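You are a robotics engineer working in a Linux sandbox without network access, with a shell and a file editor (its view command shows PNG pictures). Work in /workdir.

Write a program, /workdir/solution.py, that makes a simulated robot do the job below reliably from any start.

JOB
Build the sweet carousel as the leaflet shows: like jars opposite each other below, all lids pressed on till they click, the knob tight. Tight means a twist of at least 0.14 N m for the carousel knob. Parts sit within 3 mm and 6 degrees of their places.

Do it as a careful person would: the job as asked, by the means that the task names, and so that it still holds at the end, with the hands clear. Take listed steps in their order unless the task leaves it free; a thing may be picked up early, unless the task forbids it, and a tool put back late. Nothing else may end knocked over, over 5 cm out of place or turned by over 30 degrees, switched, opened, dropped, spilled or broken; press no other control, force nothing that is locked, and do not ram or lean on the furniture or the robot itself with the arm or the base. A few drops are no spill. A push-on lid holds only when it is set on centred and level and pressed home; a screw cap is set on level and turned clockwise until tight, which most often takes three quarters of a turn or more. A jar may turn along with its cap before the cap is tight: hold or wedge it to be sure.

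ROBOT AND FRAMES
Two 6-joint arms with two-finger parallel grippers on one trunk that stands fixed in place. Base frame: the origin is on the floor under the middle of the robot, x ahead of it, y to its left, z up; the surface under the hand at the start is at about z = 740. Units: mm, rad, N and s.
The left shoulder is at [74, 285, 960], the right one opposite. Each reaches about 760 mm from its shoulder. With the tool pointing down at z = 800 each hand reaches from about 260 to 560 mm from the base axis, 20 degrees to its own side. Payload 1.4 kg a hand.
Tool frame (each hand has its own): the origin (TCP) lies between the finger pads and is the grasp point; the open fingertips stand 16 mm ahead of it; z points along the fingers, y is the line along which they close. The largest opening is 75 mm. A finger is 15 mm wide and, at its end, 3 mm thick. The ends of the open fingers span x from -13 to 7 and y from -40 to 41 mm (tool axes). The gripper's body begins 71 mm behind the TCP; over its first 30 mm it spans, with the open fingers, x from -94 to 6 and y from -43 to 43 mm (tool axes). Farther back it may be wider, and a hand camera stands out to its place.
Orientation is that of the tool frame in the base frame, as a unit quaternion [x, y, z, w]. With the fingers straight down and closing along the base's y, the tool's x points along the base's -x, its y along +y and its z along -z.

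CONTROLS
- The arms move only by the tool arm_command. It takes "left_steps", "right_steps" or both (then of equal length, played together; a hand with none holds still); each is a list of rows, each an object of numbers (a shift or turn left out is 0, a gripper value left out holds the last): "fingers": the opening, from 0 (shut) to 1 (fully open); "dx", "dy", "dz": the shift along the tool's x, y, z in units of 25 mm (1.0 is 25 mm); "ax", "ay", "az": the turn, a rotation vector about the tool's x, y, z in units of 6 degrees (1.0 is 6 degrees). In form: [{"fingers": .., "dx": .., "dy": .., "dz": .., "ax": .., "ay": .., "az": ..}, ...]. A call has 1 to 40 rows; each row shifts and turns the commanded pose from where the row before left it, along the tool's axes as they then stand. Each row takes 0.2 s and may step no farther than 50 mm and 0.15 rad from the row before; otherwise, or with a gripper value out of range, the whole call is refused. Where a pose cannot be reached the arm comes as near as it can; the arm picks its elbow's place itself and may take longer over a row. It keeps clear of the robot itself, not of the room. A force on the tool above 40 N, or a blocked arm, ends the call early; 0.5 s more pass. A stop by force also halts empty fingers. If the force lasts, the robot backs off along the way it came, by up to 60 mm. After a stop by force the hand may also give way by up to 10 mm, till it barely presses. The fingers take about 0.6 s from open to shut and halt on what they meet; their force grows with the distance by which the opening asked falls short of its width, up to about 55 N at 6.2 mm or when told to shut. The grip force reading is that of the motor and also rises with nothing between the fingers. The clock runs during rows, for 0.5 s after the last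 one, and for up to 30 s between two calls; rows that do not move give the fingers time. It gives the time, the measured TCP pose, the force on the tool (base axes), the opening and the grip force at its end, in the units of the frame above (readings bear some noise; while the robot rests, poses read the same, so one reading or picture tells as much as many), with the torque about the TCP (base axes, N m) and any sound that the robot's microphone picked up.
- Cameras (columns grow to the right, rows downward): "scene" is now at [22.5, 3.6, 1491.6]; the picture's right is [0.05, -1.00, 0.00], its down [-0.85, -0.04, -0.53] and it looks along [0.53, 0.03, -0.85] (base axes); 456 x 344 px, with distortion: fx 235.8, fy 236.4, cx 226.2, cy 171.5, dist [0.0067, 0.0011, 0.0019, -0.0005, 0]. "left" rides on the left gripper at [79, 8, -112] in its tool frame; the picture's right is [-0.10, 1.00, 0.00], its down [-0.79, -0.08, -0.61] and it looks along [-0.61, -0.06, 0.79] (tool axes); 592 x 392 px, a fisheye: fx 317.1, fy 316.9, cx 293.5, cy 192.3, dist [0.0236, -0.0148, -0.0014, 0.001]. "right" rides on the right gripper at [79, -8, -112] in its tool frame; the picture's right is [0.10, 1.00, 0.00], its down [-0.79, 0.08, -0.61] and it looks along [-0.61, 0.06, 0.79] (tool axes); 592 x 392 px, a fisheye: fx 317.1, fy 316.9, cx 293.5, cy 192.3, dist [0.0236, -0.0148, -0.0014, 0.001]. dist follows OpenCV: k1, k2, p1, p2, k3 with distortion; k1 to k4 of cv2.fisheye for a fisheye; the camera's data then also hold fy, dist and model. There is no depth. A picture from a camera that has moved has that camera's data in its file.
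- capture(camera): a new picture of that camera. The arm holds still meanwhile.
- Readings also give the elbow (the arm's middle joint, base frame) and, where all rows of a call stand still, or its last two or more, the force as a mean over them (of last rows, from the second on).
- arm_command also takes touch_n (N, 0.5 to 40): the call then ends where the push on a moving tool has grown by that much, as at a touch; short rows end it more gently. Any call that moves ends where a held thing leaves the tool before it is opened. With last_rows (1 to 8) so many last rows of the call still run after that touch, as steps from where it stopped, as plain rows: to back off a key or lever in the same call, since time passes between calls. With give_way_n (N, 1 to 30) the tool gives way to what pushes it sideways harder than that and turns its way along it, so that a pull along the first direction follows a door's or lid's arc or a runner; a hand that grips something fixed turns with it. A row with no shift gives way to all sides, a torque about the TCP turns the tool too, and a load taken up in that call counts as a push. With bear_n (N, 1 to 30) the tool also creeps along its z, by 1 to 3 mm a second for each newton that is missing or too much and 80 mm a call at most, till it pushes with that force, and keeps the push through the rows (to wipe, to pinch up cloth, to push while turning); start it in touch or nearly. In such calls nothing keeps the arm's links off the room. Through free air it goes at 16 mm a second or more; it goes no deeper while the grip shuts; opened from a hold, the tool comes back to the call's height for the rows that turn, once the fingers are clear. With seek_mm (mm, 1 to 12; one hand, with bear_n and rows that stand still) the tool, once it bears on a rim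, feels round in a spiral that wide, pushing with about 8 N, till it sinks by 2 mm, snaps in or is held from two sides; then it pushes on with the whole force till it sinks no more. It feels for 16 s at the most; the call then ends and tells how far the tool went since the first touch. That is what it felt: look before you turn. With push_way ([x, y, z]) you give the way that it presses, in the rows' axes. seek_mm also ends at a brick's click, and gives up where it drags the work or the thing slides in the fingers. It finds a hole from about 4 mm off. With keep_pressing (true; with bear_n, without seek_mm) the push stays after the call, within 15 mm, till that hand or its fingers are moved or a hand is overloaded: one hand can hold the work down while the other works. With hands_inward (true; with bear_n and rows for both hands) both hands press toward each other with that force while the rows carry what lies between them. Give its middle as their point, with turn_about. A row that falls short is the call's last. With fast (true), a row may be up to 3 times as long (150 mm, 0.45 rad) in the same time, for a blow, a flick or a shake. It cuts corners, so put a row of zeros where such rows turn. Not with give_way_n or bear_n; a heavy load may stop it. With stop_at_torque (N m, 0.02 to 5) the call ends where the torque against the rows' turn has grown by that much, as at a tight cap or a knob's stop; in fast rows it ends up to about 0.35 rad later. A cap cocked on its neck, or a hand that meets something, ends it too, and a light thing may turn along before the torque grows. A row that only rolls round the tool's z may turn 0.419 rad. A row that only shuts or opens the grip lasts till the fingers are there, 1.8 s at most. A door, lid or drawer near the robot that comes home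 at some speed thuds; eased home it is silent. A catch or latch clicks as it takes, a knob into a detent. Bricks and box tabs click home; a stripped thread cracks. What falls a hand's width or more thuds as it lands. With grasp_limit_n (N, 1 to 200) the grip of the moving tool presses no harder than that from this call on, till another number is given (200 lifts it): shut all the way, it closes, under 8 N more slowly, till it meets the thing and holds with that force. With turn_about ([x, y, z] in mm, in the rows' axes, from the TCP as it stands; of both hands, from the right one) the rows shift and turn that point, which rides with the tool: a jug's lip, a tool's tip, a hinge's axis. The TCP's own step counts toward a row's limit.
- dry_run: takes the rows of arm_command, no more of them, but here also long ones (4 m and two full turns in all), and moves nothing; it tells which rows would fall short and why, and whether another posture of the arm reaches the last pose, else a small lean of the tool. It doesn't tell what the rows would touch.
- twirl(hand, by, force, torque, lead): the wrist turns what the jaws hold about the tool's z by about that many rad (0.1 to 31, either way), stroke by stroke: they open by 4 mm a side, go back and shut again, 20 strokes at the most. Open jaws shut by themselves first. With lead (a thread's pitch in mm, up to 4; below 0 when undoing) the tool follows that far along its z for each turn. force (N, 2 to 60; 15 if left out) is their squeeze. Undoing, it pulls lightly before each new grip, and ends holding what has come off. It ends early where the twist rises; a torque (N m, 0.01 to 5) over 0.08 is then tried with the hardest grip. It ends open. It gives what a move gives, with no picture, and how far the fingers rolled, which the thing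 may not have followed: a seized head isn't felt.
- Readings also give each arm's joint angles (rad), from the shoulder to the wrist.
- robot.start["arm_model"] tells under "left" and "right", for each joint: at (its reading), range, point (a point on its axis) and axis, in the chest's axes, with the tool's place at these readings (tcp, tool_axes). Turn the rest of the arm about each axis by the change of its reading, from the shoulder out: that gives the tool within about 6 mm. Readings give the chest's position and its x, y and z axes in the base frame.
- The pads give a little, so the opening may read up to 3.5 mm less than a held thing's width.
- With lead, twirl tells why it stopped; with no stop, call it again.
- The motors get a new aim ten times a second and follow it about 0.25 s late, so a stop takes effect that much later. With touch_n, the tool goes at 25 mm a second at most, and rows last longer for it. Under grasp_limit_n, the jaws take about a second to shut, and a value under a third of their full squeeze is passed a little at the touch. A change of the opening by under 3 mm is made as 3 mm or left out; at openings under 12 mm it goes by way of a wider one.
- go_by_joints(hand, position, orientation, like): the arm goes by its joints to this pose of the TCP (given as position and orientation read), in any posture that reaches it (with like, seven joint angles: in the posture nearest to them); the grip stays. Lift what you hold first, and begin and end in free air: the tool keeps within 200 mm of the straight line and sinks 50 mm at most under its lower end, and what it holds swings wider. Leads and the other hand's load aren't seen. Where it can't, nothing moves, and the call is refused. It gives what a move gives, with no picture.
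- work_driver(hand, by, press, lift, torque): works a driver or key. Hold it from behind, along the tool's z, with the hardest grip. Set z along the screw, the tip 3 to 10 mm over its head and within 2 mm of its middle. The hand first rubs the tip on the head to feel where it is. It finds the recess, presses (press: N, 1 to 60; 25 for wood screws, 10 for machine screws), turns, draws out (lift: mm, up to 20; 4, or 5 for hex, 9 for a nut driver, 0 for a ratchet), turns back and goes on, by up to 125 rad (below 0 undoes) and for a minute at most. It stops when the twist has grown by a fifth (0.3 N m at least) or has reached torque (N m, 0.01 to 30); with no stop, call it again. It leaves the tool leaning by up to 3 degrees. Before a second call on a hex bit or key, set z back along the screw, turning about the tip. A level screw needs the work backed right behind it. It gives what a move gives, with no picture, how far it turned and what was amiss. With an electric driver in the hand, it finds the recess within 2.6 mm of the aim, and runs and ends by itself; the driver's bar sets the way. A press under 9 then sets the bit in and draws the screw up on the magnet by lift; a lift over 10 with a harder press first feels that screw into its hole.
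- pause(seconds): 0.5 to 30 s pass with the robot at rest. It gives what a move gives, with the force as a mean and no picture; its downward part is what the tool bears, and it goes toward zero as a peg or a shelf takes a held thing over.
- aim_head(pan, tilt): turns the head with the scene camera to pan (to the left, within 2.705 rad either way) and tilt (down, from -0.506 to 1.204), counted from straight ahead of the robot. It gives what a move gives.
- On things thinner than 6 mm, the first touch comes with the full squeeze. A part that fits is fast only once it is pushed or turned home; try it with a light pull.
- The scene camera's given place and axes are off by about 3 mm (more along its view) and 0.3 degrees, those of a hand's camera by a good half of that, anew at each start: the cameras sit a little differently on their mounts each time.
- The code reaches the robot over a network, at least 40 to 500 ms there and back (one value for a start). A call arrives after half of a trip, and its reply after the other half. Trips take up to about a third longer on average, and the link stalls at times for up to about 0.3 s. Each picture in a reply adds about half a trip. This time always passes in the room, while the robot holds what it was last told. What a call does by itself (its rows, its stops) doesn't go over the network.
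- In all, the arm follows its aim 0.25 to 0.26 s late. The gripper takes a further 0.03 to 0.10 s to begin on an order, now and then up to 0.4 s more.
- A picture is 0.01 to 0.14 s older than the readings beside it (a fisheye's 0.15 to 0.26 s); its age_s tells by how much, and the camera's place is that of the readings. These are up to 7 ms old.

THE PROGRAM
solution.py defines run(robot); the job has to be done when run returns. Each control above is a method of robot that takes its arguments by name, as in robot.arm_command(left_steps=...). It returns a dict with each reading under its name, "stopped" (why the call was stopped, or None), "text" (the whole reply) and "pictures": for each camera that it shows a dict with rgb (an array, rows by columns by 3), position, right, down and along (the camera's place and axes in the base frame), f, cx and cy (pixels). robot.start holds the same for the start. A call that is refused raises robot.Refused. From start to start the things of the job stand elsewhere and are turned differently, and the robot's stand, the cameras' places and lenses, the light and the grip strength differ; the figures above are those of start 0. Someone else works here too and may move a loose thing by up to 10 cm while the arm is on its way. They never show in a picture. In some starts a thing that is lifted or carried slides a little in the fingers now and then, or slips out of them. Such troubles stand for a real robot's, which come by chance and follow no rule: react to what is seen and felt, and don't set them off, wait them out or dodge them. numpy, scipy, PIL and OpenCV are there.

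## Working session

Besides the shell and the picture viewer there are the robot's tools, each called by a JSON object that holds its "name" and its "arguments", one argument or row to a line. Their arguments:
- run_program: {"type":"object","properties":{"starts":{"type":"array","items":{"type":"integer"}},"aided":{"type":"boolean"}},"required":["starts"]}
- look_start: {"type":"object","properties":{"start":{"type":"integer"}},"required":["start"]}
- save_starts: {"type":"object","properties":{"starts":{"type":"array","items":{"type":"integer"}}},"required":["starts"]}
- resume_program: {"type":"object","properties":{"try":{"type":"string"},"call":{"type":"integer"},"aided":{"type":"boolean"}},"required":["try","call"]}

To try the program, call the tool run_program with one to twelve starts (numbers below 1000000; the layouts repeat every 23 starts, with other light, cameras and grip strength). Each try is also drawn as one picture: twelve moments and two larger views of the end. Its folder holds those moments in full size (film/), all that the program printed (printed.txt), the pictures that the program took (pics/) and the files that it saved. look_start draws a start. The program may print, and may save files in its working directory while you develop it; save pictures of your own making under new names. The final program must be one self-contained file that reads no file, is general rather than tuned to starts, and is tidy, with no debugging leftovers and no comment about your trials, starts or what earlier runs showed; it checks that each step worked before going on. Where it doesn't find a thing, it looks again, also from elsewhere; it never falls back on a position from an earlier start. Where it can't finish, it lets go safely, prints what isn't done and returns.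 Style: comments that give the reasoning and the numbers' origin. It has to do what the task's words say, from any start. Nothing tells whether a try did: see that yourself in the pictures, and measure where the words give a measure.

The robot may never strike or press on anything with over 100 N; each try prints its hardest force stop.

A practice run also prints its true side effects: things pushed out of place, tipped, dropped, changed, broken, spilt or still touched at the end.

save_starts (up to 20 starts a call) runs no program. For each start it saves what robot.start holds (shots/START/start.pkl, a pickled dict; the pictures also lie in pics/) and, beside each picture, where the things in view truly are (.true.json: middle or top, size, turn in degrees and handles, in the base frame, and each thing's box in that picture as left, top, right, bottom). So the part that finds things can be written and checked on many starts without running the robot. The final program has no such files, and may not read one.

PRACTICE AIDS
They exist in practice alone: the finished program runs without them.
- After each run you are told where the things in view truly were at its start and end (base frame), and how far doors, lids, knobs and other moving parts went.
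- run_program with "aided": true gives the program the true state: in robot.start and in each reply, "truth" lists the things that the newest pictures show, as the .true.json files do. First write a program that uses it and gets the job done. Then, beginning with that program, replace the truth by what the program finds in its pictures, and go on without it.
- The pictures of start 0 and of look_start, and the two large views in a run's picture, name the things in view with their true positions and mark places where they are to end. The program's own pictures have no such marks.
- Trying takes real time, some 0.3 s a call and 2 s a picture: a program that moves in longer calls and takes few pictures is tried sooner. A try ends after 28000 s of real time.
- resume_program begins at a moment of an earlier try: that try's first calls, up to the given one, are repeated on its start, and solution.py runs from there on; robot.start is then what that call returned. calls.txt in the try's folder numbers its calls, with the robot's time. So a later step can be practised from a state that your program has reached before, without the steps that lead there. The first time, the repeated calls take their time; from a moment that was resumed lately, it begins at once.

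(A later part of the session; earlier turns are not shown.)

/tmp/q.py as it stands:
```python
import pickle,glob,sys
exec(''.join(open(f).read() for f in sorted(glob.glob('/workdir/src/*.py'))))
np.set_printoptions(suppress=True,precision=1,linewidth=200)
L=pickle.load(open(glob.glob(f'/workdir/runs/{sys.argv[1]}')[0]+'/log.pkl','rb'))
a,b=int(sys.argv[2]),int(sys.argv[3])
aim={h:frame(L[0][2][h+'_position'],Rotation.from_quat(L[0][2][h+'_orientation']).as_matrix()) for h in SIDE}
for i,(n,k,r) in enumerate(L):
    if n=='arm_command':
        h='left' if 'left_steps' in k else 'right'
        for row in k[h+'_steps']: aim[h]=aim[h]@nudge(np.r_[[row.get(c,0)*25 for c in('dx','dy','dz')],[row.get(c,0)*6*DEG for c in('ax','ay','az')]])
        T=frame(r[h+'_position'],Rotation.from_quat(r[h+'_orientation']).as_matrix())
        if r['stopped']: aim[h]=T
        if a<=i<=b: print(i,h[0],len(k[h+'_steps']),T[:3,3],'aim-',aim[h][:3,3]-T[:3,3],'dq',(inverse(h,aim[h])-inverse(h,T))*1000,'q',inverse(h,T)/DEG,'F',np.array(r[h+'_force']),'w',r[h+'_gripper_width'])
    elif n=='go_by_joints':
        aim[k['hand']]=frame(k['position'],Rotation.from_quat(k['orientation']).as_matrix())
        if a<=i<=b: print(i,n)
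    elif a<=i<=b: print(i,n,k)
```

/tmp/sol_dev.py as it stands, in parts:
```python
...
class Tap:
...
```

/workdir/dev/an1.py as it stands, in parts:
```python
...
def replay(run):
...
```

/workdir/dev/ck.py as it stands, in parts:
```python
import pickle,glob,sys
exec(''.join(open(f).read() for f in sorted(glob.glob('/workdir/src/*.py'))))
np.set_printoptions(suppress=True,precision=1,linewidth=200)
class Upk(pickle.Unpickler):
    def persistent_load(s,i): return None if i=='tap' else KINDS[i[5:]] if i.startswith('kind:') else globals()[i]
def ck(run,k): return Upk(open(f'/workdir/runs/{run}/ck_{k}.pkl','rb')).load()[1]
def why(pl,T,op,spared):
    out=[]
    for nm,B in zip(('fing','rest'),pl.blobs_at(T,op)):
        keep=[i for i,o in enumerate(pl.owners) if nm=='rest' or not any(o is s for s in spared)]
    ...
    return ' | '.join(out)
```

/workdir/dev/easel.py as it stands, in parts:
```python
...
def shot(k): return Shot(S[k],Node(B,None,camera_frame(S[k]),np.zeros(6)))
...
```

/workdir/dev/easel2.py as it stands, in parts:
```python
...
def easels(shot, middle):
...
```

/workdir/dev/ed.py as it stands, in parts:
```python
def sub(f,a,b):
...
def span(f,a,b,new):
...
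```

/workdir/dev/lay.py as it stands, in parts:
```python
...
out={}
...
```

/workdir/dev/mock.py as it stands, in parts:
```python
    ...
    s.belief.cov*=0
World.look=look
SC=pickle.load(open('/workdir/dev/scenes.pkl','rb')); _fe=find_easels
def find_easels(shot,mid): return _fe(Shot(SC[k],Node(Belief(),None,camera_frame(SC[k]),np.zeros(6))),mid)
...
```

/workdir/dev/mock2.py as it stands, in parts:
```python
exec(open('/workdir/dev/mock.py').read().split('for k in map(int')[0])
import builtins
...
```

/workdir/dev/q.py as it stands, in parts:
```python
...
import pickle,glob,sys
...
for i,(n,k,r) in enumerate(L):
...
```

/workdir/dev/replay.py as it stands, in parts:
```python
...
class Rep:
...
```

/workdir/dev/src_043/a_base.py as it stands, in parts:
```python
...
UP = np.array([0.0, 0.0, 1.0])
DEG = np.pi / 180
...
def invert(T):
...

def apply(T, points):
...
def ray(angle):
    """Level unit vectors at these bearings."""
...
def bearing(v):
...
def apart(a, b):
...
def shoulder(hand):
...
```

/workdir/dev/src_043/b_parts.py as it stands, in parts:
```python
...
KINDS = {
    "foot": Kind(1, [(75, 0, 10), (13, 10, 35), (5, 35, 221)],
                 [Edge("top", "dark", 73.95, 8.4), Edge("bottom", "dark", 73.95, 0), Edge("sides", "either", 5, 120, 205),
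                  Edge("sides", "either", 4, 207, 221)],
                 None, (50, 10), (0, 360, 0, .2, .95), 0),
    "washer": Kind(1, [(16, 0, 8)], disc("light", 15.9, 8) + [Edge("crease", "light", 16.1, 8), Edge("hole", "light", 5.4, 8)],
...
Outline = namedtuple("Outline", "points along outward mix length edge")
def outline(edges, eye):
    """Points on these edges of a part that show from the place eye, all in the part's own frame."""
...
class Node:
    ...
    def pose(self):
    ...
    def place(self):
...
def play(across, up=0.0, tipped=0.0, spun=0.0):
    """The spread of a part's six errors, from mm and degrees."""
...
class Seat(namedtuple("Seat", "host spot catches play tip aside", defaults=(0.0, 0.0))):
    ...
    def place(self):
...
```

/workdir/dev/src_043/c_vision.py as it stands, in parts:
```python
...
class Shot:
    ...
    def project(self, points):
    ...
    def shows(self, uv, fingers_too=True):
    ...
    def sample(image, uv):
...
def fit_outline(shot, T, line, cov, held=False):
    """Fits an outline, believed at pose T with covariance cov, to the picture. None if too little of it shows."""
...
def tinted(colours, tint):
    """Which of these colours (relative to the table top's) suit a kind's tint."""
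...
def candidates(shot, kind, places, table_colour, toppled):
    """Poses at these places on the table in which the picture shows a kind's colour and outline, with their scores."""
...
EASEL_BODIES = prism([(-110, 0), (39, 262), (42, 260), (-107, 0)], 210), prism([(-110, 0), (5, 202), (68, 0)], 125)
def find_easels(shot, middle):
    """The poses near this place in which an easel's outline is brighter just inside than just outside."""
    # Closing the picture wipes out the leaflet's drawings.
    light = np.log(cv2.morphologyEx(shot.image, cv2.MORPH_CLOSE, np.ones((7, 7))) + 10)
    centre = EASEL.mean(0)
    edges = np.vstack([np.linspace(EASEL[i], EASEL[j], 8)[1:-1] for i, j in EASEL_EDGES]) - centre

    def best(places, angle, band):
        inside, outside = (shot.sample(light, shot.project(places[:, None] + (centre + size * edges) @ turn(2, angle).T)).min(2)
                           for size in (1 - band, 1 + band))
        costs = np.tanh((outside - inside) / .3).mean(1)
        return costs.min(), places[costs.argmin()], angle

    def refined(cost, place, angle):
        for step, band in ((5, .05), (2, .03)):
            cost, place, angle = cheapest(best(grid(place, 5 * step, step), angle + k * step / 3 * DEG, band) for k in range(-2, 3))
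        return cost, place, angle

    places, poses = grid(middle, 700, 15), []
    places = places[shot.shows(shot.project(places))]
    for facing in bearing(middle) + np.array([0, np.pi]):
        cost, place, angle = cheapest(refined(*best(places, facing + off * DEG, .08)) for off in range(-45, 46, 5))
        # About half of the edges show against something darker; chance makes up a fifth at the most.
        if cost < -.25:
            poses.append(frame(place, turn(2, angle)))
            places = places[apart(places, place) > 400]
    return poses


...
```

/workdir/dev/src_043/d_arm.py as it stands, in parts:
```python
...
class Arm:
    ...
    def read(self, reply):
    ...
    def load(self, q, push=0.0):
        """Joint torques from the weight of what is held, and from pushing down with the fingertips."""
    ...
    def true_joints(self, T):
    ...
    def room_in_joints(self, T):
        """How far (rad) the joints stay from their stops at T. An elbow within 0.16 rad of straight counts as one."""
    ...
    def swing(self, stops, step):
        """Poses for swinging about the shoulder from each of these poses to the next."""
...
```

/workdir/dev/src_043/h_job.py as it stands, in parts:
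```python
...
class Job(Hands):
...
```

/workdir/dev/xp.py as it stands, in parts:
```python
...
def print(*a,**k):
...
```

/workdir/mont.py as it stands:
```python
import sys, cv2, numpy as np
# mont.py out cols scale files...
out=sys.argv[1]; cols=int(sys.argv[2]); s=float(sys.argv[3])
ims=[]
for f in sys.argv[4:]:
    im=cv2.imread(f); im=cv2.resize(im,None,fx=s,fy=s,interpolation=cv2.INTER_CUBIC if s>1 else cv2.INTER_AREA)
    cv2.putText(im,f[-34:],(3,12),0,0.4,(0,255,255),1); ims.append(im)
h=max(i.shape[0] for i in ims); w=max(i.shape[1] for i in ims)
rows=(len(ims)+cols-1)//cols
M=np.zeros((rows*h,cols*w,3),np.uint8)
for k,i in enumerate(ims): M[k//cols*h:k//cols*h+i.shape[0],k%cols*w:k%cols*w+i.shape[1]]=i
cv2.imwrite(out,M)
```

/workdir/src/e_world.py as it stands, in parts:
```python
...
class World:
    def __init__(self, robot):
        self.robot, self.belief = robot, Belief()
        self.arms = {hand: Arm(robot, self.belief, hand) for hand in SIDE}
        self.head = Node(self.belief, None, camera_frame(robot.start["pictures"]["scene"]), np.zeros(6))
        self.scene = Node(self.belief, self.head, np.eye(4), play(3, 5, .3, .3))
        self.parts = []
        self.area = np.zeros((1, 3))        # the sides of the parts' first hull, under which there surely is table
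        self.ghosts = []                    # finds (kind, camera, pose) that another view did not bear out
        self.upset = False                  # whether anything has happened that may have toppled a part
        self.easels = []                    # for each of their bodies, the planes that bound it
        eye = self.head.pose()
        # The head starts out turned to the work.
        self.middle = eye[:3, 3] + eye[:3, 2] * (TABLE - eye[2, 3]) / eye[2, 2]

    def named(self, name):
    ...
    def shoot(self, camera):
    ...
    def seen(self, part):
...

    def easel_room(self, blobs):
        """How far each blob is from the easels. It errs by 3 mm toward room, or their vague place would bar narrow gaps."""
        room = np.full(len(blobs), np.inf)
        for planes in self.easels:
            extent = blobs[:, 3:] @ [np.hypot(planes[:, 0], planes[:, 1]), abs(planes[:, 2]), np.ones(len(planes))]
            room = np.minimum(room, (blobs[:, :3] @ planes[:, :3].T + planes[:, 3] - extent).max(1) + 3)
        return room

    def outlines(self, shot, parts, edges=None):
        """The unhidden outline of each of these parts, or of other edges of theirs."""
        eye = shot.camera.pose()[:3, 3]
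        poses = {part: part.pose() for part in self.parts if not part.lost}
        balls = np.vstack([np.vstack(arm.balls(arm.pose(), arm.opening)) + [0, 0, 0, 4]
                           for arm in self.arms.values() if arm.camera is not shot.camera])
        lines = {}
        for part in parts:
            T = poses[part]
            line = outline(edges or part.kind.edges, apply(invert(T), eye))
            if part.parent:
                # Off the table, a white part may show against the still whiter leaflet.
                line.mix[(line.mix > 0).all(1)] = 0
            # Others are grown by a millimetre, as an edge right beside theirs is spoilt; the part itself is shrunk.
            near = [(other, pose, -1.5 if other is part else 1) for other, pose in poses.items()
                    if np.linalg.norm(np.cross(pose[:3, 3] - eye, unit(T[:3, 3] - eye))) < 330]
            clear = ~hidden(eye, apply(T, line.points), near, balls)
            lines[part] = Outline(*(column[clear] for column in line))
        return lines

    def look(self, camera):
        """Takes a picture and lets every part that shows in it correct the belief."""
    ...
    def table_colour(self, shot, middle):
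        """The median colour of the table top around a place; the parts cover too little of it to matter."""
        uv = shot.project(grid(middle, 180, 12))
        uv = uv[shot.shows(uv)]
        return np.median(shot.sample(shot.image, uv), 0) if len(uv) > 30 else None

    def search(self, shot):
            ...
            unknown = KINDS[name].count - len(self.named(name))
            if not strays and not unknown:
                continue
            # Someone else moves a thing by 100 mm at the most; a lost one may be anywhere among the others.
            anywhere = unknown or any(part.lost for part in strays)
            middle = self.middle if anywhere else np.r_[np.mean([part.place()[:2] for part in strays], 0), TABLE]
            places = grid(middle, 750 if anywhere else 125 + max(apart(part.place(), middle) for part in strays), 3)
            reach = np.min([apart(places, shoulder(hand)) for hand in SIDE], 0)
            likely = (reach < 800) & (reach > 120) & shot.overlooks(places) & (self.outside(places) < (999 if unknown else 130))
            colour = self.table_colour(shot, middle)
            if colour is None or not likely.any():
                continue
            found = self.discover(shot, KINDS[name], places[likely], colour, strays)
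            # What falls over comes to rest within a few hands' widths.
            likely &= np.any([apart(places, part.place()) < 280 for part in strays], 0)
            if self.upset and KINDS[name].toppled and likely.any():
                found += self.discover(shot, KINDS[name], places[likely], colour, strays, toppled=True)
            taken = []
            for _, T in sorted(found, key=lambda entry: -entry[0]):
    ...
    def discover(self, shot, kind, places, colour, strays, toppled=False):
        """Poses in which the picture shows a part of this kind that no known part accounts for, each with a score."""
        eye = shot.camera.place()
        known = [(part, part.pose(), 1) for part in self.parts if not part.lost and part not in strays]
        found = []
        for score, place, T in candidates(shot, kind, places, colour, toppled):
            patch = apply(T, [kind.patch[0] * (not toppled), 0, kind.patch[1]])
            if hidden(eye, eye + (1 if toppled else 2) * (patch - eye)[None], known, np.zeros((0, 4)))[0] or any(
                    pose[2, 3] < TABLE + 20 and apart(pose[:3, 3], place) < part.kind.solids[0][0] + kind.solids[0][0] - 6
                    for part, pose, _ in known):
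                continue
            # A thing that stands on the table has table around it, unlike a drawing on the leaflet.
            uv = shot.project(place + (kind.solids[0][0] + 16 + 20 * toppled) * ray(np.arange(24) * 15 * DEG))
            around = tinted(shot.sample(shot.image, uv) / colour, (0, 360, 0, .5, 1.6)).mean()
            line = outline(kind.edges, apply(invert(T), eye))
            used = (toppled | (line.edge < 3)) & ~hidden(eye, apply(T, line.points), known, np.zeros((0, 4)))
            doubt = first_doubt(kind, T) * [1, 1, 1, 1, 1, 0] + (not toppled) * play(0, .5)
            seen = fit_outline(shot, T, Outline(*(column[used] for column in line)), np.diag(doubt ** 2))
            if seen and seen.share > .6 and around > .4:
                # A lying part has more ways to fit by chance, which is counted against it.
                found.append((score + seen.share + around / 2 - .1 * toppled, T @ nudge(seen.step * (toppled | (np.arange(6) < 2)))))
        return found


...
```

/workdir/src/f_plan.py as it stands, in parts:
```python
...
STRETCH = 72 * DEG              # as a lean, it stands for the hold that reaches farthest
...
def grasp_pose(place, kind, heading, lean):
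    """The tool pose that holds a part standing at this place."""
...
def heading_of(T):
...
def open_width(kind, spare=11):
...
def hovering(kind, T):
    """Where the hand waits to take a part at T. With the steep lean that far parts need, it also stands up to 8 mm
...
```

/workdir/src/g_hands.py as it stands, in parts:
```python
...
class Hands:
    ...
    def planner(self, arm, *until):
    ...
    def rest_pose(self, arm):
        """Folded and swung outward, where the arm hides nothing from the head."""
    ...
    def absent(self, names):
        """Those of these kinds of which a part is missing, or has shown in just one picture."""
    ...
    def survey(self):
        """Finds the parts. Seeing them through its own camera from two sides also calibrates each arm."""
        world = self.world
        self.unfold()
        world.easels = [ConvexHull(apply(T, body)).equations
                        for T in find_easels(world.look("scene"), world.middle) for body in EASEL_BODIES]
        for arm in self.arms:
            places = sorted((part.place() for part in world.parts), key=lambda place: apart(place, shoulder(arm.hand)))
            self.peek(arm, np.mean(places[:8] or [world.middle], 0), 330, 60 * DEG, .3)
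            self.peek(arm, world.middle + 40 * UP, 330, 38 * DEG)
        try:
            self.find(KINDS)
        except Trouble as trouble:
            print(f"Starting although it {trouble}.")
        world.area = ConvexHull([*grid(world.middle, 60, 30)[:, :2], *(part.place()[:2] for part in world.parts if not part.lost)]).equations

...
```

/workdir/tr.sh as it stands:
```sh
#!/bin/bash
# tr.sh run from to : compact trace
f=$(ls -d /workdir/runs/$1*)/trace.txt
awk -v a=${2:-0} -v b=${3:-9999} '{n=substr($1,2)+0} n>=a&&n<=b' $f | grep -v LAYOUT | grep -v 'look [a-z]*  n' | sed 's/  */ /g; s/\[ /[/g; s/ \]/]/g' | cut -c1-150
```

```bash
cd /workdir && for s in 14 37 60 83 106; do echo == $s; sed -n '/CHECKPOINT 0/,$p' runs/044_start$s/trace.txt | grep -v 'look [a-z]*  n' | sed 's/  */ /g'| cut -c1-140; done; echo; ./tr.sh 044_start129 4 45; python dev/q.py 044_start129 1 45 | grep -v capture | cut -c1-100
```

```text
== 14
[32 87s] CHECKPOINT 0
[32 87s] hand_on kk0[728 -13 740] right 60 right 38 ()
[32 87s] bring right kk0[728 -13 740] 60 seat[ 473 -383 740]
[41 115s] reach right miss [-1. -2.8 -2. ] hd -7 down 60 q3 0.52 
[45 127s] look right kk0:0.6/0 n 9
[45 127s] inspect [-1.5 -0.4 26.6] sd 0.00 tilt 0.6 
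[47 130s] lower [2.8 1.1 0.3] hd -0 q3 2.57
[49 133s] PRINT rounds 1 []
== 37
[22 79s] CHECKPOINT 0
[22 79s] hand_on kk0[729 -11 740] right 72 right 38 ()
[22 79s] bring right kk0[729 -11 740] 72 seat[ 449 -386 740]
[27 94s] reach right miss [-1.4 -1.2 -3.3] hd -7 down 61 q3 0.65 
[31 106s] look right kk0:0.7/0 n 10
[31 106s] inspect [-4.2 3.1 26.8] sd 0.00 tilt 1.1 
[33 110s] lower [ 2.3 -0.7 0.1] hd -0 q3 2.68
[35 113s] PRINT rounds 1 []
== 60
[24 76s] CHECKPOINT 0
[24 76s] hand_on kk0[728 -18 740] right 72 right 38 ()
[24 76s] bring right kk0[728 -18 740] 72 seat[ 436 -397 740]
[30 100s] reach right miss [ 0.9 -1.1 0.1] hd -7 down 61 q3 0.67 
[34 112s] look right kk0:0.6/0 n 10
[34 112s] inspect [-1.6 2.9 24.1] sd 0.00 tilt 0.9 
[36 116s] lower [3.2 1. 0.1] hd 0 q3 2.72
[38 119s] PRINT rounds 1 []
== 83
[23 71s] CHECKPOINT 0
[23 71s] PRINT rounds 0 []
== 106
[19 55s] CHECKPOINT 0
[19 55s] hand_on kk0[728 -16 740] right 64 right 38 ()
[19 55s] bring right kk0[728 -16 740] 64 seat[ 470 -388 740]
[24 65s] reach right miss [-1.2 -1. -1.7] hd -7 down 61 q3 0.57 
[28 76s] look right kk0:0.7/0 n 9
[28 76s] inspect [-3.6 0.6 27. ] sd 0.00 tilt 1.1 
[30 79s] lower [ 1.9 -0.3 0.6] hd 0 q3 2.58
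[32 82s] PRINT rounds 1 []

[5 22s] lose ss0[399 -277 740]
[5 22s] look left st0:1.0/8 ww0:0.5/2 ss0:0.0/0! mj1:1.0/0*999 n 13
[7 25s] look left ww0:0.0/2 ss0:0.9/0*408 kk0:0.8/0*999 n 11
[11 43s] lose wl3[598 -366 740]
[11 43s] lose ww0[368 -280 740]
[11 43s] look right st0:0.6/0 wl3:0.0/10! ww0:0.0/0! bl2:0.9/0*999 n 14
[13 48s] look right mj2:0.9/0*999 n 11
[14 48s] look scene wl3:0.7/0*400 ww0:0.7/0*154 n 12
[14 48s] lose wl3[210 -264 740]
[16 55s] lose ww0[229 -214 740]
[16 55s] look right ww0:0.0/0! n 9
[16 55s] lose mj2[512 -253 740]
[23 83s] look scene mj1:0.6/0 n 16
[25 91s] look left wl3:0.7/0*352 n 13
[26 98s] lose wl3[503 -461 740]
[28 129s] look left lt0:1.0/8 n 7
[32 138s] look left wl0:0.5/0 wl1:0.0/8 n 7
[34 142s] look left wl1:0.5/0 n 11
[34 142s] lose mj2[512 -254 740]
[42 178s] look right ww0:0.9/0*228 n 15
[44 187s] PRINT Starting although it the right arm has no free way.
[44 187s] CHECKPOINT 0
[45 187s] look scene bl1:0.6/0 n 18
[45 187s] PRINT the right arm has no free way
1 l 25 [ 159.   521.6 1009.1] lean 1.3 cmd-got [ 0.5  2.2 -0.9] q3 1.67 1.667 F [-0.6 -1.5 -0.9] w 7
2 r 21 [ 141.8 -527.9 1009.2] lean 1.1 cmd-got [-1.8  0.5 -0.7] q3 1.66 1.665 F [-0.2  0.4  0.6] w 7
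4 l 29 [328.    1.4 928.6] lean 9.1 cmd-got [-1.1 -2.7 -0.5] q3 1.34 1.337 F [-2.4  2.3 -1.2] w 74.9
6 l 8 [387.7  40.5 923.9] lean 29.2 cmd-got [2.2 1.4 3.9] q3 1.76 1.758 F [ 3.1 -1.8  0.5] w 74.9 
8 l 29 [ 159.6  515.1 1006.7] lean 2.0 cmd-got [-3.5 -1.2  4.1] q3 1.66 1.658 F [ 0.2  0.3 -0.2] w 7
9 r 40 [ 267.5 -267.  1013.6] lean 9.5 cmd-got [ 2.3 -1.4  2.8] q3 1.87 1.868 F [-1.6 -0.8 -1.5] w 7
10 r 2 [ 267.6 -267.  1013.2] lean 9.0 cmd-got [-0.1 -0.2  0.4] q3 1.86 1.861 F [-0.8  0.  -0.5] w 7
12 r 16 [366.8 -58.5 925. ] lean 29.3 cmd-got [ 6.7  0.6 -0.9] q3 1.84 1.836 F [-2.4 -1.  -0.3] w 74
15 r 17 [ 169.4 -240.2  962. ] lean 0.2 cmd-got [-8.6  1.   0.4] q3 2.22 2.217 F [0.8 2.1 0.7] w 74.
17 r 5 [ 168.3 -238.3  961.9] lean 0.3 cmd-got [ 0.5  1.  -0.2] q3 2.22 2.217 F [ 0.3 -0.2  1.1] w 7
19 r 28 [ 230.7 -262.5  861.1] lean 13.4 cmd-got [ 0.5 -1.1 -0. ] q3 2.51 2.512 F [-0.2 -0.3  0.7] w
21 r 40 [ 219.1 -454.9 1007.9] lean 3.2 cmd-got [ 1.5 -3.3  2.3] q3 1.76 1.761 F [-1.7  1.4 -0.1] w 
22 r 17 [ 141.9 -524.2 1006.8] lean 0.9 cmd-got [-0.2  0.8 -0.6] q3 1.66 1.663 F [-0.9  1.9 -0.9] w 
24 l 30 [406.2  26.8 928.4] lean 23.9 cmd-got [-3.5 -4.   0.3] q3 1.49 1.494 F [-2.2  0.8 -0.5] w 74
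26 l 29 [ 157.5  512.6 1005.1] lean 1.9 cmd-got [-2.4  0.1 -1.9] q3 1.68 1.677 F [ 0.9  1.1 -0.7] w 
27 l 26 [520.3 266.9 919.4] lean 11.6 cmd-got [ 0.  -3.2 -5.2] q3 0.98 0.977 F [-5.9 -0.1 -1. ] w 74
29 l 16 [330.7 454.6 916.9] lean 11.6 cmd-got [-2.4  1.3  3.6] q3 1.89 1.892 F [ 0.7  0.  -0.2] w 74
31 l 20 [244.9 148.  917.6] lean 11.6 cmd-got [-0.5  1.2  1.5] q3 2.17 2.169 F [ 1.  -0.4  0.9] w 74
33 l 15 [184.1 -91.9 920.5] lean 11.9 cmd-got [-0.7 -2.  -3.2] q3 1.37 1.372 F [-1.1  3.5 -1.1] w 74
35 l 37 [ 158.4  512.1 1005.3] lean 1.7 cmd-got [-1.9  0.1  0.6] q3 1.68 1.679 F [0.3 0.7 0.7] w 74.
36 r 40 [423.5 -71.3 942.1] lean 24.4 cmd-got [-5.7  4.5 -6.8] q3 1.53 1.525 F [-0.9  1.1  1.6] w 74
37 r 3 [433.1 -72.9 929.8] lean 24.0 cmd-got [5.1 2.3 4.7] q3 1.52 1.517 F [-3.3 -1.9 -0.3] w 74.9 
39 r 29 [ 519.6 -323.8  917.5] lean 11.9 cmd-got [-7.3 -3.6 -4.7] q3 1.01 1.009 F [0.2 0.2 1.2] w 74
41 r 30 [ 190.9 -478.3  964.4] lean 24.5 cmd-got [-0.9  3.8  3.3] q3 2.19 2.192 F [ 0.7 -0.1  1.1] w
43 r 28 [ 468.8 -440.8  914.5] lean 0.5 cmd-got [-0.7 -1.3 -2.8] q3 0.82 0.819 F [-4.6  0.6 -1.6] w 
```

```bash
cd /workdir && cat > /tmp/a.py <<'E'
exec(open('/workdir/dev/ck.py').read())
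J=ck('044_start83',0); p=J.world.named('knob')[0]; print(p.place(),[a.errors[6:12]/DEG for a in J.arms])
for a in J.arms:
    pl=J.planner(a); own=bearing(p.place()-shoulder(a.hand))
    for l in (64*DEG,STRETCH):
        for off in (-14,-7,0,7):
            T=grasp_pose(p.place(),p.kind,own+off*DEG,l)
            if min(a.room_in_joints(T),a.room_in_joints(hovering(p.kind,T)))>-.15: print(a.hand,round(l/DEG),off,'J %.2f %.2f'%(a.room_in_joints(T),a.room_in_joints(hovering(p.kind,T))),why(pl,T,(open_width(p.kind,7),0),(p,'table')))
J=ck('044_start129',0); a=J.arms[1]; pl=J.planner(a); print([x.errors[:12]*np.r_[1,1,1,[1/DEG]*9] for x in J.arms])
print(a.pose()[:3,3],a.q,a.room_in_joints(a.pose()),why(pl,a.pose(),75,()),heading_of(a.pose())/DEG)
g=J.rest_pose(a); print(g[:3,3],a.room_in_joints(g),why(pl,g,75,()))
for T in a.swing([a.pose(),g],32)[::3]: print(T[:3,3],'%.2f'%a.room_in_joints(T),a.true_joints(T).round(2).tolist(),why(pl,T,75,()))
print([(p.name,p.place()[:2].round().tolist(),p.lost,bool(p.origin)) for p in J.world.parts if p.lost or p.origin]); print([(n,getattr(c.parent,'hand','s'),T[:2,3].round().tolist()) for n,c,T in J.world.ghosts])
E
python /tmp/a.py; cd runs/044_start129; python ../../mont.py ../../v/a.png 3 0.75 o003.jpg o011.jpg o014.jpg o016.jpg o018.jpg o020.jpg
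```

```text
[723.3 -18.  740. ] [array([ 0.2, -1. ,  0.1, -1.7,  0.2,  0.2]), array([-0.4, -0.7, -0.5, -0.4, -0. , -1.2])]
right 64 -14 J 0.02 0.25 fing[50] lemon jar 53 easel 3 | rest[0] foot 1 easel 46
right 64 -7 J 0.15 0.33 fing[50] lemon jar 53 easel -1 | rest[0] table 5 easel 40
right 64 0 J 0.18 0.35 fing[50] lemon jar 54 easel -4 | rest[0] lemon jar 2 easel 34
right 64 7 J 0.15 0.32 fing[50] lemon jar 57 easel -3 | rest[0] lemon jar -17 easel 27
right 72 -14 J 0.22 0.37 fing[50] lemon jar 48 easel 3 | rest[0] foot -3 easel 52
right 72 -7 J 0.30 0.43 fing[50] lemon jar 47 easel 0 | rest[0] table 5 easel 46
right 72 0 J 0.32 0.45 fing[50] lemon jar 48 easel 0 | rest[0] lemon jar 4 easel 40
right 72 7 J 0.29 0.43 fing[50] lemon jar 50 easel -3 | rest[0] lemon jar -14 easel 32
[array([-3.7,  1.4, -0.7, -0. , -0.6, -0. , -0.1,  0.1, -0.5, -1.2,  0. ,  0.1]), array([-0.8,  2.3, -1.3, -0. , -0.3,  0. , -0.1,  0. , -0.9, -0.5, -0.2, -1.4])]
[ 470.3 -441.2  913.4] [-0.3  0.9  0.8  1.4  1.6  0. ] 0.10197607895948657 fing[4] grape jar 114 easel 77 | rest[19] lemon jar 171 easel 41 -19.7086272141428
[ 141.4 -525.8 1005. ] 0.10441815616319361 fing[2] None 153 easel 49 | rest[0] None 133 easel 73
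[ 467.9 -442.4  913.9] 0.11 [-0.34, 0.88, 0.83, 1.42, 1.56, 0.01] fing[29] mint jar 114 easel 75 | rest[19] lemon jar 171 easel 44
[ 434.1 -458.5  920.5] 0.19 [-0.41, 0.73, 1.06, 1.34, 1.57, 0.0] fing[29] mint jar 110 easel 58 | rest[19] lemon jar 187 easel 38
[ 364.8 -487.1  935.9] 0.26 [-0.56, 0.51, 1.35, 1.27, 1.57, 0.0] fing[2] mint jar 123 easel 15 | rest[32] None 184 easel 37
[ 297.9 -536.9  959.8] 0.20 [-0.79, 0.42, 1.39, 1.32, 1.57, 0.0] fing[4] mint jar 155 easel 8 | rest[0] None 182 easel 23
[ 213.6 -542.8  982.7] 0.17 [-1.01, 0.23, 1.55, 1.36, 1.57, 0.0] fing[29] None 163 easel -3 | rest[0] None 151 easel 33
[ 159.3 -532.2  999.1] 0.13 [-1.16, 0.11, 1.64, 1.4, 1.58, 0.0] fing[2] None 154 easel 34 | rest[0] None 136 easel 56
[ 141.4 -525.8 1005. ] 0.10 [-1.22, 0.06, 1.66, 1.42, 1.58, 0.0] fing[2] None 153 easel 49 | rest[0] None 133 easel 73
[('mint jar', [512.0, -254.0], True, False)]
[('sleeve', 's', [399.0, -278.0]), ('white lid', 's', [598.0, -366.0]), ('white lid', 's', [211.0, -265.0]), ('washer', 's', [230.0, -214.0]), ('mint jar', 'right', [511.0, -253.0]), ('white lid', 'left', [504.0, -463.0]), ('mint jar', 'left', [512.0, -254.0])]
```

View /workdir/v/a.png

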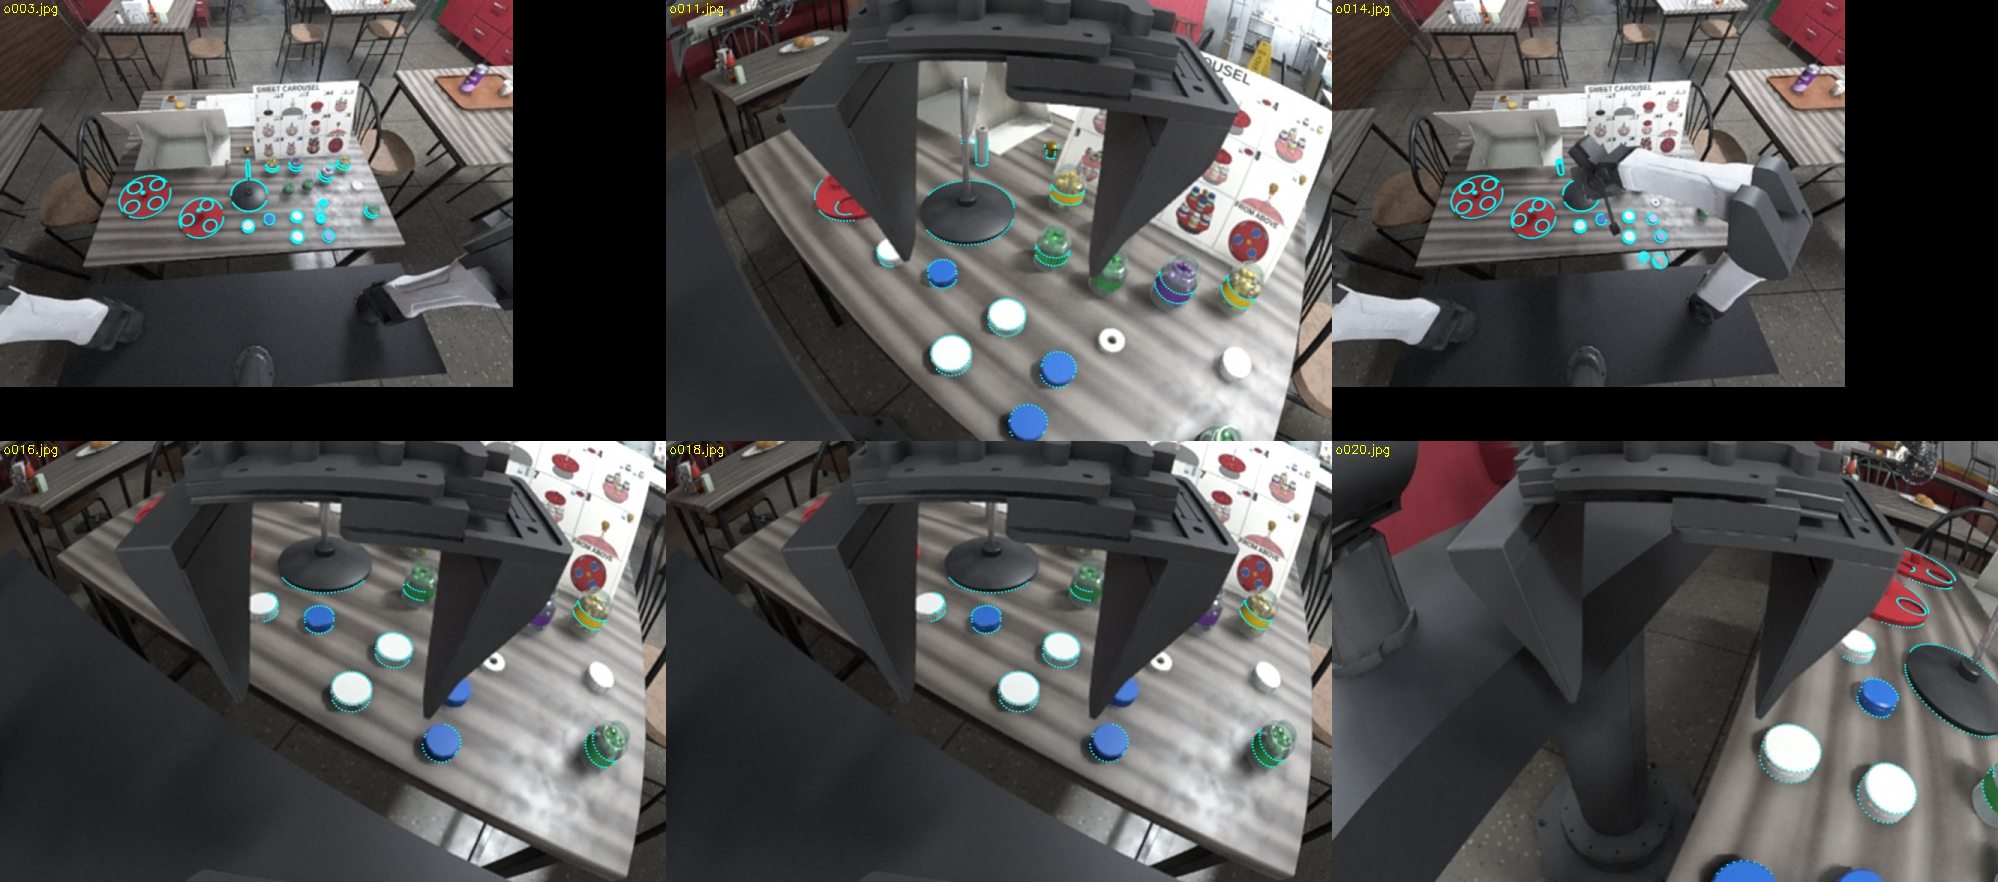

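```bash
cd /workdir && cat dev/replay.py; cat dev/vis0.py | head -50; ls shots | wc -l
```

```text
# usage: exec after setting RUN; gives Rep (a robot that feeds the logged replies) and the harness
import glob,os,pickle
os.makedirs('/tmp/rep',exist_ok=True); os.chdir('/tmp/rep')
exec(compile(''.join(open(f).read() for f in sorted(glob.glob('/workdir/src/*.py'))+['/workdir/dev/tap.py','/workdir/dev/xp.py']),'sol','exec'))
class End(Exception): pass
class Rep:
    class Refused(Exception): pass
    def __init__(s,run,upto=10**9): s.L=pickle.load(open(glob.glob(f'/workdir/runs/{run}*/log.pkl')[0],'rb')); s.start=s.L[0][2]; s.i=0; s.upto=upto
    def __getattr__(s,name):
        def f(**k):
            s.i+=1
            if s.i>=len(s.L) or s.i>s.upto or s.L[s.i][0]!=name: raise End((s.i,name))
            return s.L[s.i][2]
        return f
import sys; sys.path.insert(0,'/workdir/dev')
from xbase import *
class Cam:
    def __init__(s,d):
        s.d=d; s.p=np.array(d['position'],float); R=np.array([d['right'],d['down'],d['along']],float).T
        u,_,v=np.linalg.svd(R); s.R=u@v
        s.f=np.array([d['f'],d['fy']]); s.c=np.array([d['cx'],d['cy']]); s.k=np.array(d['dist']); s.fish=d['model']=='fisheye'
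        s.img=d['rgb'].astype(np.float32)
    def pc(s,X):
        if s.fish:
            r=np.hypot(X[...,0],X[...,1])+1e-9; t=np.arctan2(r,X[...,2]); t2=t*t; k=s.k
            return X[...,:2]*(t*(1+t2*(k[0]+t2*(k[1]+t2*(k[2]+t2*k[3]))))/r)[...,None]*s.f+s.c
        x=X[...,0]/X[...,2]; y=X[...,1]/X[...,2]; r2=x*x+y*y; k=s.k; g=1+r2*(k[0]+r2*(k[1]+r2*k[4]))
        return np.stack([x*g+2*k[2]*x*y+k[3]*(r2+2*x*x),y*g+k[2]*(r2+2*y*y)+2*k[3]*x*y],-1)*s.f+s.c
    def proj(s,P): return s.pc((np.asarray(P,float)-s.p)@s.R)
    def rayc(s,uv):
        m=(np.asarray(uv,float)-s.c)/s.f
        if s.fish:
            rd=np.linalg.norm(m,axis=-1)+1e-9; t=rd.copy(); k=s.k
            for i in range(8): t2=t*t; t=rd/(1+t2*(k[0]+t2*(k[1]+t2*(k[2]+t2*k[3]))))
            return np.concatenate([m*(np.sin(t)/rd)[...,None],np.cos(t)[...,None]],-1)
        X=np.concatenate([m,np.ones(m.shape[:-1]+(1,))],-1)
        for i in range(6): X[...,:2]+=m-(s.pc(X)-s.c)/s.f
        return X/np.linalg.norm(X,axis=-1,keepdims=True)
    def ray(s,uv): return s.rayc(uv)@s.R.T
    def hit(s,uv,z):
        d=s.ray(uv); return s.p+d*((z-s.p[2])/d[...,2])[...,None]
def load(run):
    L=pickle.load(open(run+'/log.pkl','rb')); out=[]; last=None; prev=None
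    for i,(n,k,r) in enumerate(L):
        if 'left_position' in r: prev=last; last=r
        if n in('capture','start'):
            for c,d in r['pictures'].items(): out.append(dict(i=i,name=c,cam=Cam(d),read=last,prev=prev,truth=r.get('truth')))
    return out
if __name__=='__main__':
    V=load('runs/005_start0'); ims=[]
    for v in V:
        if v['i'] in (4,6,8,22,44,49,55,63,69):
            c=v['cam']; im=c.d['rgb'][...,::-1].copy()
            for t in v['truth']:
                a=np.linspace(0,6.3,40); P=np.array(t['centre'])+np.c_[np.cos(a),np.sin(a),0*a]*t['size'][0]/2; P[:,2]=t['foot_top_z'][1] if t['size'][0]<100 else 748
                cv2.polylines(im,[(c.proj(P)*16).astype(np.int32)],False,(255,255,0),1,cv2.LINE_AA,4)
            ims.append(cv2.resize(im,(592,392)))
    cv2.imwrite('v/a.png',np.vstack([np.hstack(ims[i:i+3]) for i in (0,3,6)]))
23
```

```bash
cd /workdir && cat > /tmp/a.py <<'E'
exec(open('/workdir/dev/replay.py').read())
_d=World.discover
def discover(s,shot,kind,places,colour,strays,toppled=False):
    name=[n for n in KINDS if KINDS[n] is kind][0]
    if name in('washer','white lid','sleeve'):
        eye=shot.camera.place(); out=[]
        for score,place,T in candidates(shot,kind,places,colour,toppled):
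            if any(apart(p.place(),place)<30 for p in s.parts if not p.lost and p not in strays): continue
            uv = shot.project(place + (kind.solids[0][0] + 16 + 20 * toppled) * ray(np.arange(24) * 15 * DEG))
            v=(shot.sample(shot.image, uv) / colour).max(1); own=(shot.sample(shot.image,shot.project(place[None]+kind.patch[0]*ray(bearing(eye-place))+kind.patch[1]*UP))/colour).max()
            line = outline(kind.edges, apply(invert(T), eye)); seen=fit_outline(shot,T,Outline(*(c[line.edge<3] for c in line)),np.diag((play(3,.5))**2))
            if seen and seen.share>.55: out.append('%s s%.2f sh%.2f ar%.1f/%.1f own%.1f'%(place[:2].round().astype(int),score,seen.share,np.median(v),np.percentile(v,75),own))
        builtins.print(TAP.n,name,colour.round(),' ; '.join(out))
    return _d(s,shot,kind,places,colour,strays,toppled)
World.discover=discover
TAP=Tap(Rep('044_start129',16))
try: Job(TAP).survey()
except End: pass
E
python /tmp/a.py
```

```text
3 white lid [120. 117. 115.] [357  -1] s1.00 sh0.83 ar1.0/1.1 own2.1 ; [ 303 -178] s1.00 sh0.82 ar1.2/1.3 own2.1 ; [ 384 -190] s0.99 sh0.80 ar1.4/1.5 own2.1 ; [ 213 -265] s0.87 sh0.58 ar0.8/1.2 own1.6 ; [ 507 -466] s0.86 sh0.69 ar1.8/1.8 own2.1 ; [486 -55] s0.86 sh0.71 ar0.9/1.1 own1.6 ; [ 699 -367] s0.75 sh0.55 ar1.4/1.5 own1.7 ; [ 597 -364] s0.75 sh0.87 ar1.4/1.6 own1.6 ; [ 780 -496] s0.75 sh0.59 ar1.5/1.8 own2.0
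3 washer [120. 118. 115.] [ 369 -280] s0.89 sh1.00 ar1.5/1.7 own2.1 ; [ 510 -469] s0.87 sh0.74 ar1.7/1.8 own2.1 ; [ 441 -307] s0.86 sh1.00 ar1.8/1.8 own1.7 ; [ 135 -502] s0.85 sh0.55 ar0.9/1.0 own1.9
3 sleeve [120. 118. 115.] [ 399 -277] s0.64 sh0.80 ar1.6/1.7 own2.0 ; [-18 -13] s0.42 sh0.56 ar0.5/0.6 own1.0 ; [  57 -499] s0.42 sh0.63 ar1.0/1.1 own1.1 ; [  54 -469] s0.35 sh0.55 ar1.0/1.1 own1.1
5 sleeve [151. 144. 138.] [576 -91] s0.40 sh0.60 ar1.1/1.2 own1.2
7 washer [118. 113. 110.] 
7 sleeve [119. 116. 115.] [615  68] s0.81 sh0.95 ar0.9/0.9 own1.6
11 white lid [110. 107. 101.] [ 504 -463] s0.66 sh0.85 ar2.1/2.2 own2.5
11 washer [110. 107. 101.] [ 438 -304] s0.96 sh0.59 ar1.6/1.7 own2.5 ; [ 732 -469] s0.66 sh0.57 ar1.8/2.0 own2.4
13 white lid [109. 105. 100.] 
13 washer [109. 105. 100.] [675 122] s0.72 sh0.61 ar1.2/1.6 own2.2
14 white lid [87. 82. 84.] [ 213 -265] s0.88 sh0.67 ar1.1/1.7 own2.2 ; [ 777 -493] s0.77 sh0.55 ar2.2/2.6 own3.0 ; [ 759 -259] s0.76 sh0.71 ar2.0/2.7 own2.8 ; [ 792 -121] s0.73 sh0.74 ar1.8/2.2 own2.4
14 washer [87. 82. 84.] [ 228 -316] s0.90 sh0.63 ar0.9/2.0 own2.0 ; [ 441 -304] s0.85 sh1.00 ar2.4/2.5 own2.6 ; [ 231 -214] s0.83 sh0.73 ar1.7/2.0 own2.4
16 white lid [101.  99.  97.] [ 504 -463] s0.69 sh0.84 ar1.9/2.1 own2.6
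16 washer [101.  99.  97.] [ 516 -469] s0.77 sh0.55 ar1.9/1.9 own2.6
```

```bash
cd /workdir && PYTHONPATH=dev python - <<'E'
from ed import *
span('src/e_world.py','    def easel_room','    def outlines','''    def note_easels(self, shot):
        self.easels = find_easels(shot, self.middle)
        self.easel_planes = [ConvexHull(apply(T, body)).equations for T in self.easels for body in EASEL_BODIES]

    def easel_room(self, blobs):
        """How far each blob is from the easels. Their place is known only to 6 mm, so an overlap of up to that much
        counts as a tight squeeze, and does not bar a narrow gap."""
        room = np.full(len(blobs), 1e3)
        for planes in self.easel_planes:
            extent = blobs[:, 3:] @ [np.hypot(planes[:, 0], planes[:, 1]), abs(planes[:, 2]), np.ones(len(planes))]
            room = np.minimum(room, (blobs[:, :3] @ planes[:, :3].T + planes[:, 3] - extent).max(1))
        return room + np.interp(room, (-6, 5), (8, 0))

    def behind_easels(self, eye, places):
        """Which of these places are hidden by an easel, so that all that shows there is a drawing on the leaflet."""
        behind = np.zeros(len(places), bool)
        for corners in (apply(T, EASEL) for T in self.easels):
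            planes = ConvexHull(np.vstack([corners, eye + 9 * (corners - eye)])).equations
            behind |= ((places + 10 * UP) @ planes[:, :3].T + planes[:, 3]).max(1) < -4
        return behind

''')
sub('src/e_world.py','''        self.easels = []                    # for each of their bodies, the planes that bound it
''','''        self.easels = []                    # their poses
        self.easel_planes = []              # for each of their bodies, the planes that bound it
''')
sub('src/e_world.py','''(999 if unknown else 130))
''','''(999 if unknown else 130))
            likely &= ~self.behind_easels(shot.camera.place(), places)
''')
sub('src/e_world.py','''            # A thing that stands on the table has table around it, unlike a drawing on the leaflet.
            uv = shot.project(place + (kind.solids[0][0] + 16 + 20 * toppled) * ray(np.arange(24) * 15 * DEG))
            around = tinted(shot.sample(shot.image, uv) / colour, (0, 360, 0, .5, 1.6)).mean()
''','''            # A thing that stands on the table has table around it, which a lamp's glare makes up to 2.6 times as bright.
            uv = shot.project(place + (kind.solids[0][0] + 16 + 20 * toppled) * ray(np.arange(24) * 15 * DEG))
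            around, plain = (tinted(shot.sample(shot.image, uv) / colour, (0, 360, 0, .5, most)).mean() for most in (2.6, 1.6))
''')
sub('src/e_world.py','score + seen.share + around / 2 - .1','score + seen.share + (around + plain) / 4 - .1')
sub('src/e_world.py','''        return np.median(shot.sample(shot.image, uv), 0) if len(uv) > 30 else None
''','''        if len(uv) > 30:
            colour = np.median(shot.sample(shot.image, uv), 0)
            # White can be no brighter than 255, and must still stand out from a table in glare.
            return colour * min(1, 140 / colour.max())
''')
sub('src/c_vision.py','''    places = places[shot.shows(shot.project(places))]
    for facing''','''    # They stand beyond the parts; nearer to the robot, only glare on the table looks like them.
    places = places[shot.shows(shot.project(places)) & (np.hypot(places[:, 0], places[:, 1]) > 620)]
    for facing''')
sub('src/g_hands.py','''        world.easels = [ConvexHull(apply(T, body)).equations
                        for T in find_easels(world.look("scene"), world.middle) for body in EASEL_BODIES]
''','''        overview = world.shoot("scene")
        world.note_easels(overview)
        world.look("scene")
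''')
sub('src/g_hands.py','''330, 38 * DEG)
        try:
''','''330, 38 * DEG)
        # By now it is known better from where that picture was taken.
        world.note_easels(overview)
        try:
''')
sub('dev/mock.py','World.look=look\n','World.look=look; World.shoot=lambda s,c:None\n')
E
cat > /tmp/a.py <<'E'
exec(open('/workdir/dev/replay.py').read())
import sys
class Rep2(Rep):
    # the logged runs have only one first scene picture
    def __getattr__(s,name):
        f=Rep.__getattr__(s,name)
        def g(**k):
            r=f(**k)
            if s.i==3 and not s.__dict__.get('again'): s.again=1; s.i=2
            return r
        return g
_n=World.note_easels
def ne(s,shot):
    _n(s,shot); builtins.print('   easels',[(apply(T,[-110,0,0])[:2].round().tolist(),round(bearing(T[:3,0])/DEG)) for T in s.easels],end='')
World.note_easels=ne
for run in sys.argv[1:]:
    TAP=Tap(Rep2(run)); J=Job(TAP); J.find=lambda n:0
    builtins.print(run,end='')
    try: J.survey()
    except End as e: builtins.print(e)
    L=pickle.load(open('/workdir/dev/layouts.pkl','rb'))[int(run.split('start')[1])%23]
    builtins.print('\n   absent',J.absent(KINDS),'false',[(p.name,p.place()[:2].round().tolist()) for p in J.world.parts if not p.lost and not any(m==p.name and apart(np.array(c),p.place())<15 for m,c in L)],'ghosts',[(n,T[:2,3].round().tolist()) for n,c,T in J.world.ghosts])
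E
cp /tmp/a.py dev/resurvey.py; OMP_NUM_THREADS=1 python /tmp/a.py 044_start{14,37,60,83,106,129} 043_start{11,20,45}
```

```text
044_start14   easels [([690.0, -262.0], 0), ([847.0, 278.0], 178)]   easels [([686.0, -260.0], 0), ([850.0, 277.0], -180)]
   absent ['white lid', 'sleeve', 'knob'] false [('white lid', [598.0, -365.0]), ('sleeve', [59.0, -517.0]), ('knob', [728.0, -12.0])] ghosts []
044_start37   easels [([687.0, -259.0], 0), ([851.0, 278.0], -180)]   easels [([689.0, -261.0], 0), ([851.0, 278.0], 180)]
   absent ['knob'] false [] ghosts [('sleeve', [211.0, -290.0])]
044_start60   easels [([684.0, -267.0], 2), ([849.0, 272.0], -179)]   easels [([686.0, -269.0], 2), ([851.0, 271.0], -180)]
   absent ['sleeve', 'knob'] false [('sleeve', [61.0, -529.0])] ghosts []
044_start83   easels [([674.0, -263.0], 0), ([842.0, 269.0], -180)](5, 'arm_command')

   absent ['foot', 'washer', 'large tier', 'grape jar', 'lemon jar', 'white lid', 'sleeve', 'small tier', 'knob', 'mint jar', 'blue lid'] false [('white lid', [588.0, -368.0]), ('sleeve', [200.0, -278.0])] ghosts []
044_start106   easels [([683.0, -263.0], 0), ([850.0, 273.0], 179)](10, 'arm_command')

   absent ['grape jar', 'lemon jar', 'white lid', 'sleeve', 'knob'] false [('white lid', [598.0, -364.0]), ('sleeve', [65.0, -518.0])] ghosts []
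044_start129   easels [([653.0, 269.0], 3)](11, 'arm_command')

   absent ['grape jar', 'lemon jar', 'white lid', 'sleeve', 'knob', 'mint jar', 'blue lid'] false [('white lid', [599.0, -367.0]), ('washer', [368.0, -280.0]), ('knob', [727.0, -13.0])] ghosts [('sleeve', [399.0, -278.0])]
043_start11   easels [([739.0, 386.0], 49), ([453.0, 897.0], -138)]   easels [([742.0, 386.0], 49), ([455.0, 897.0], -138)]
   absent ['large tier'] false [] ghosts []
043_start20   easels [([757.0, -191.0], 12), ([906.0, 372.0], -179)]   easels [([752.0, -190.0], 12), ([904.0, 370.0], -179)]
   absent [] false [] ghosts []
043_start45   easels [([618.0, -36.0], -3), ([804.0, 472.0], -180)]   easels [([619.0, -36.0], -3), ([804.0, 471.0], -180)]
   absent ['knob'] false [] ghosts []
```

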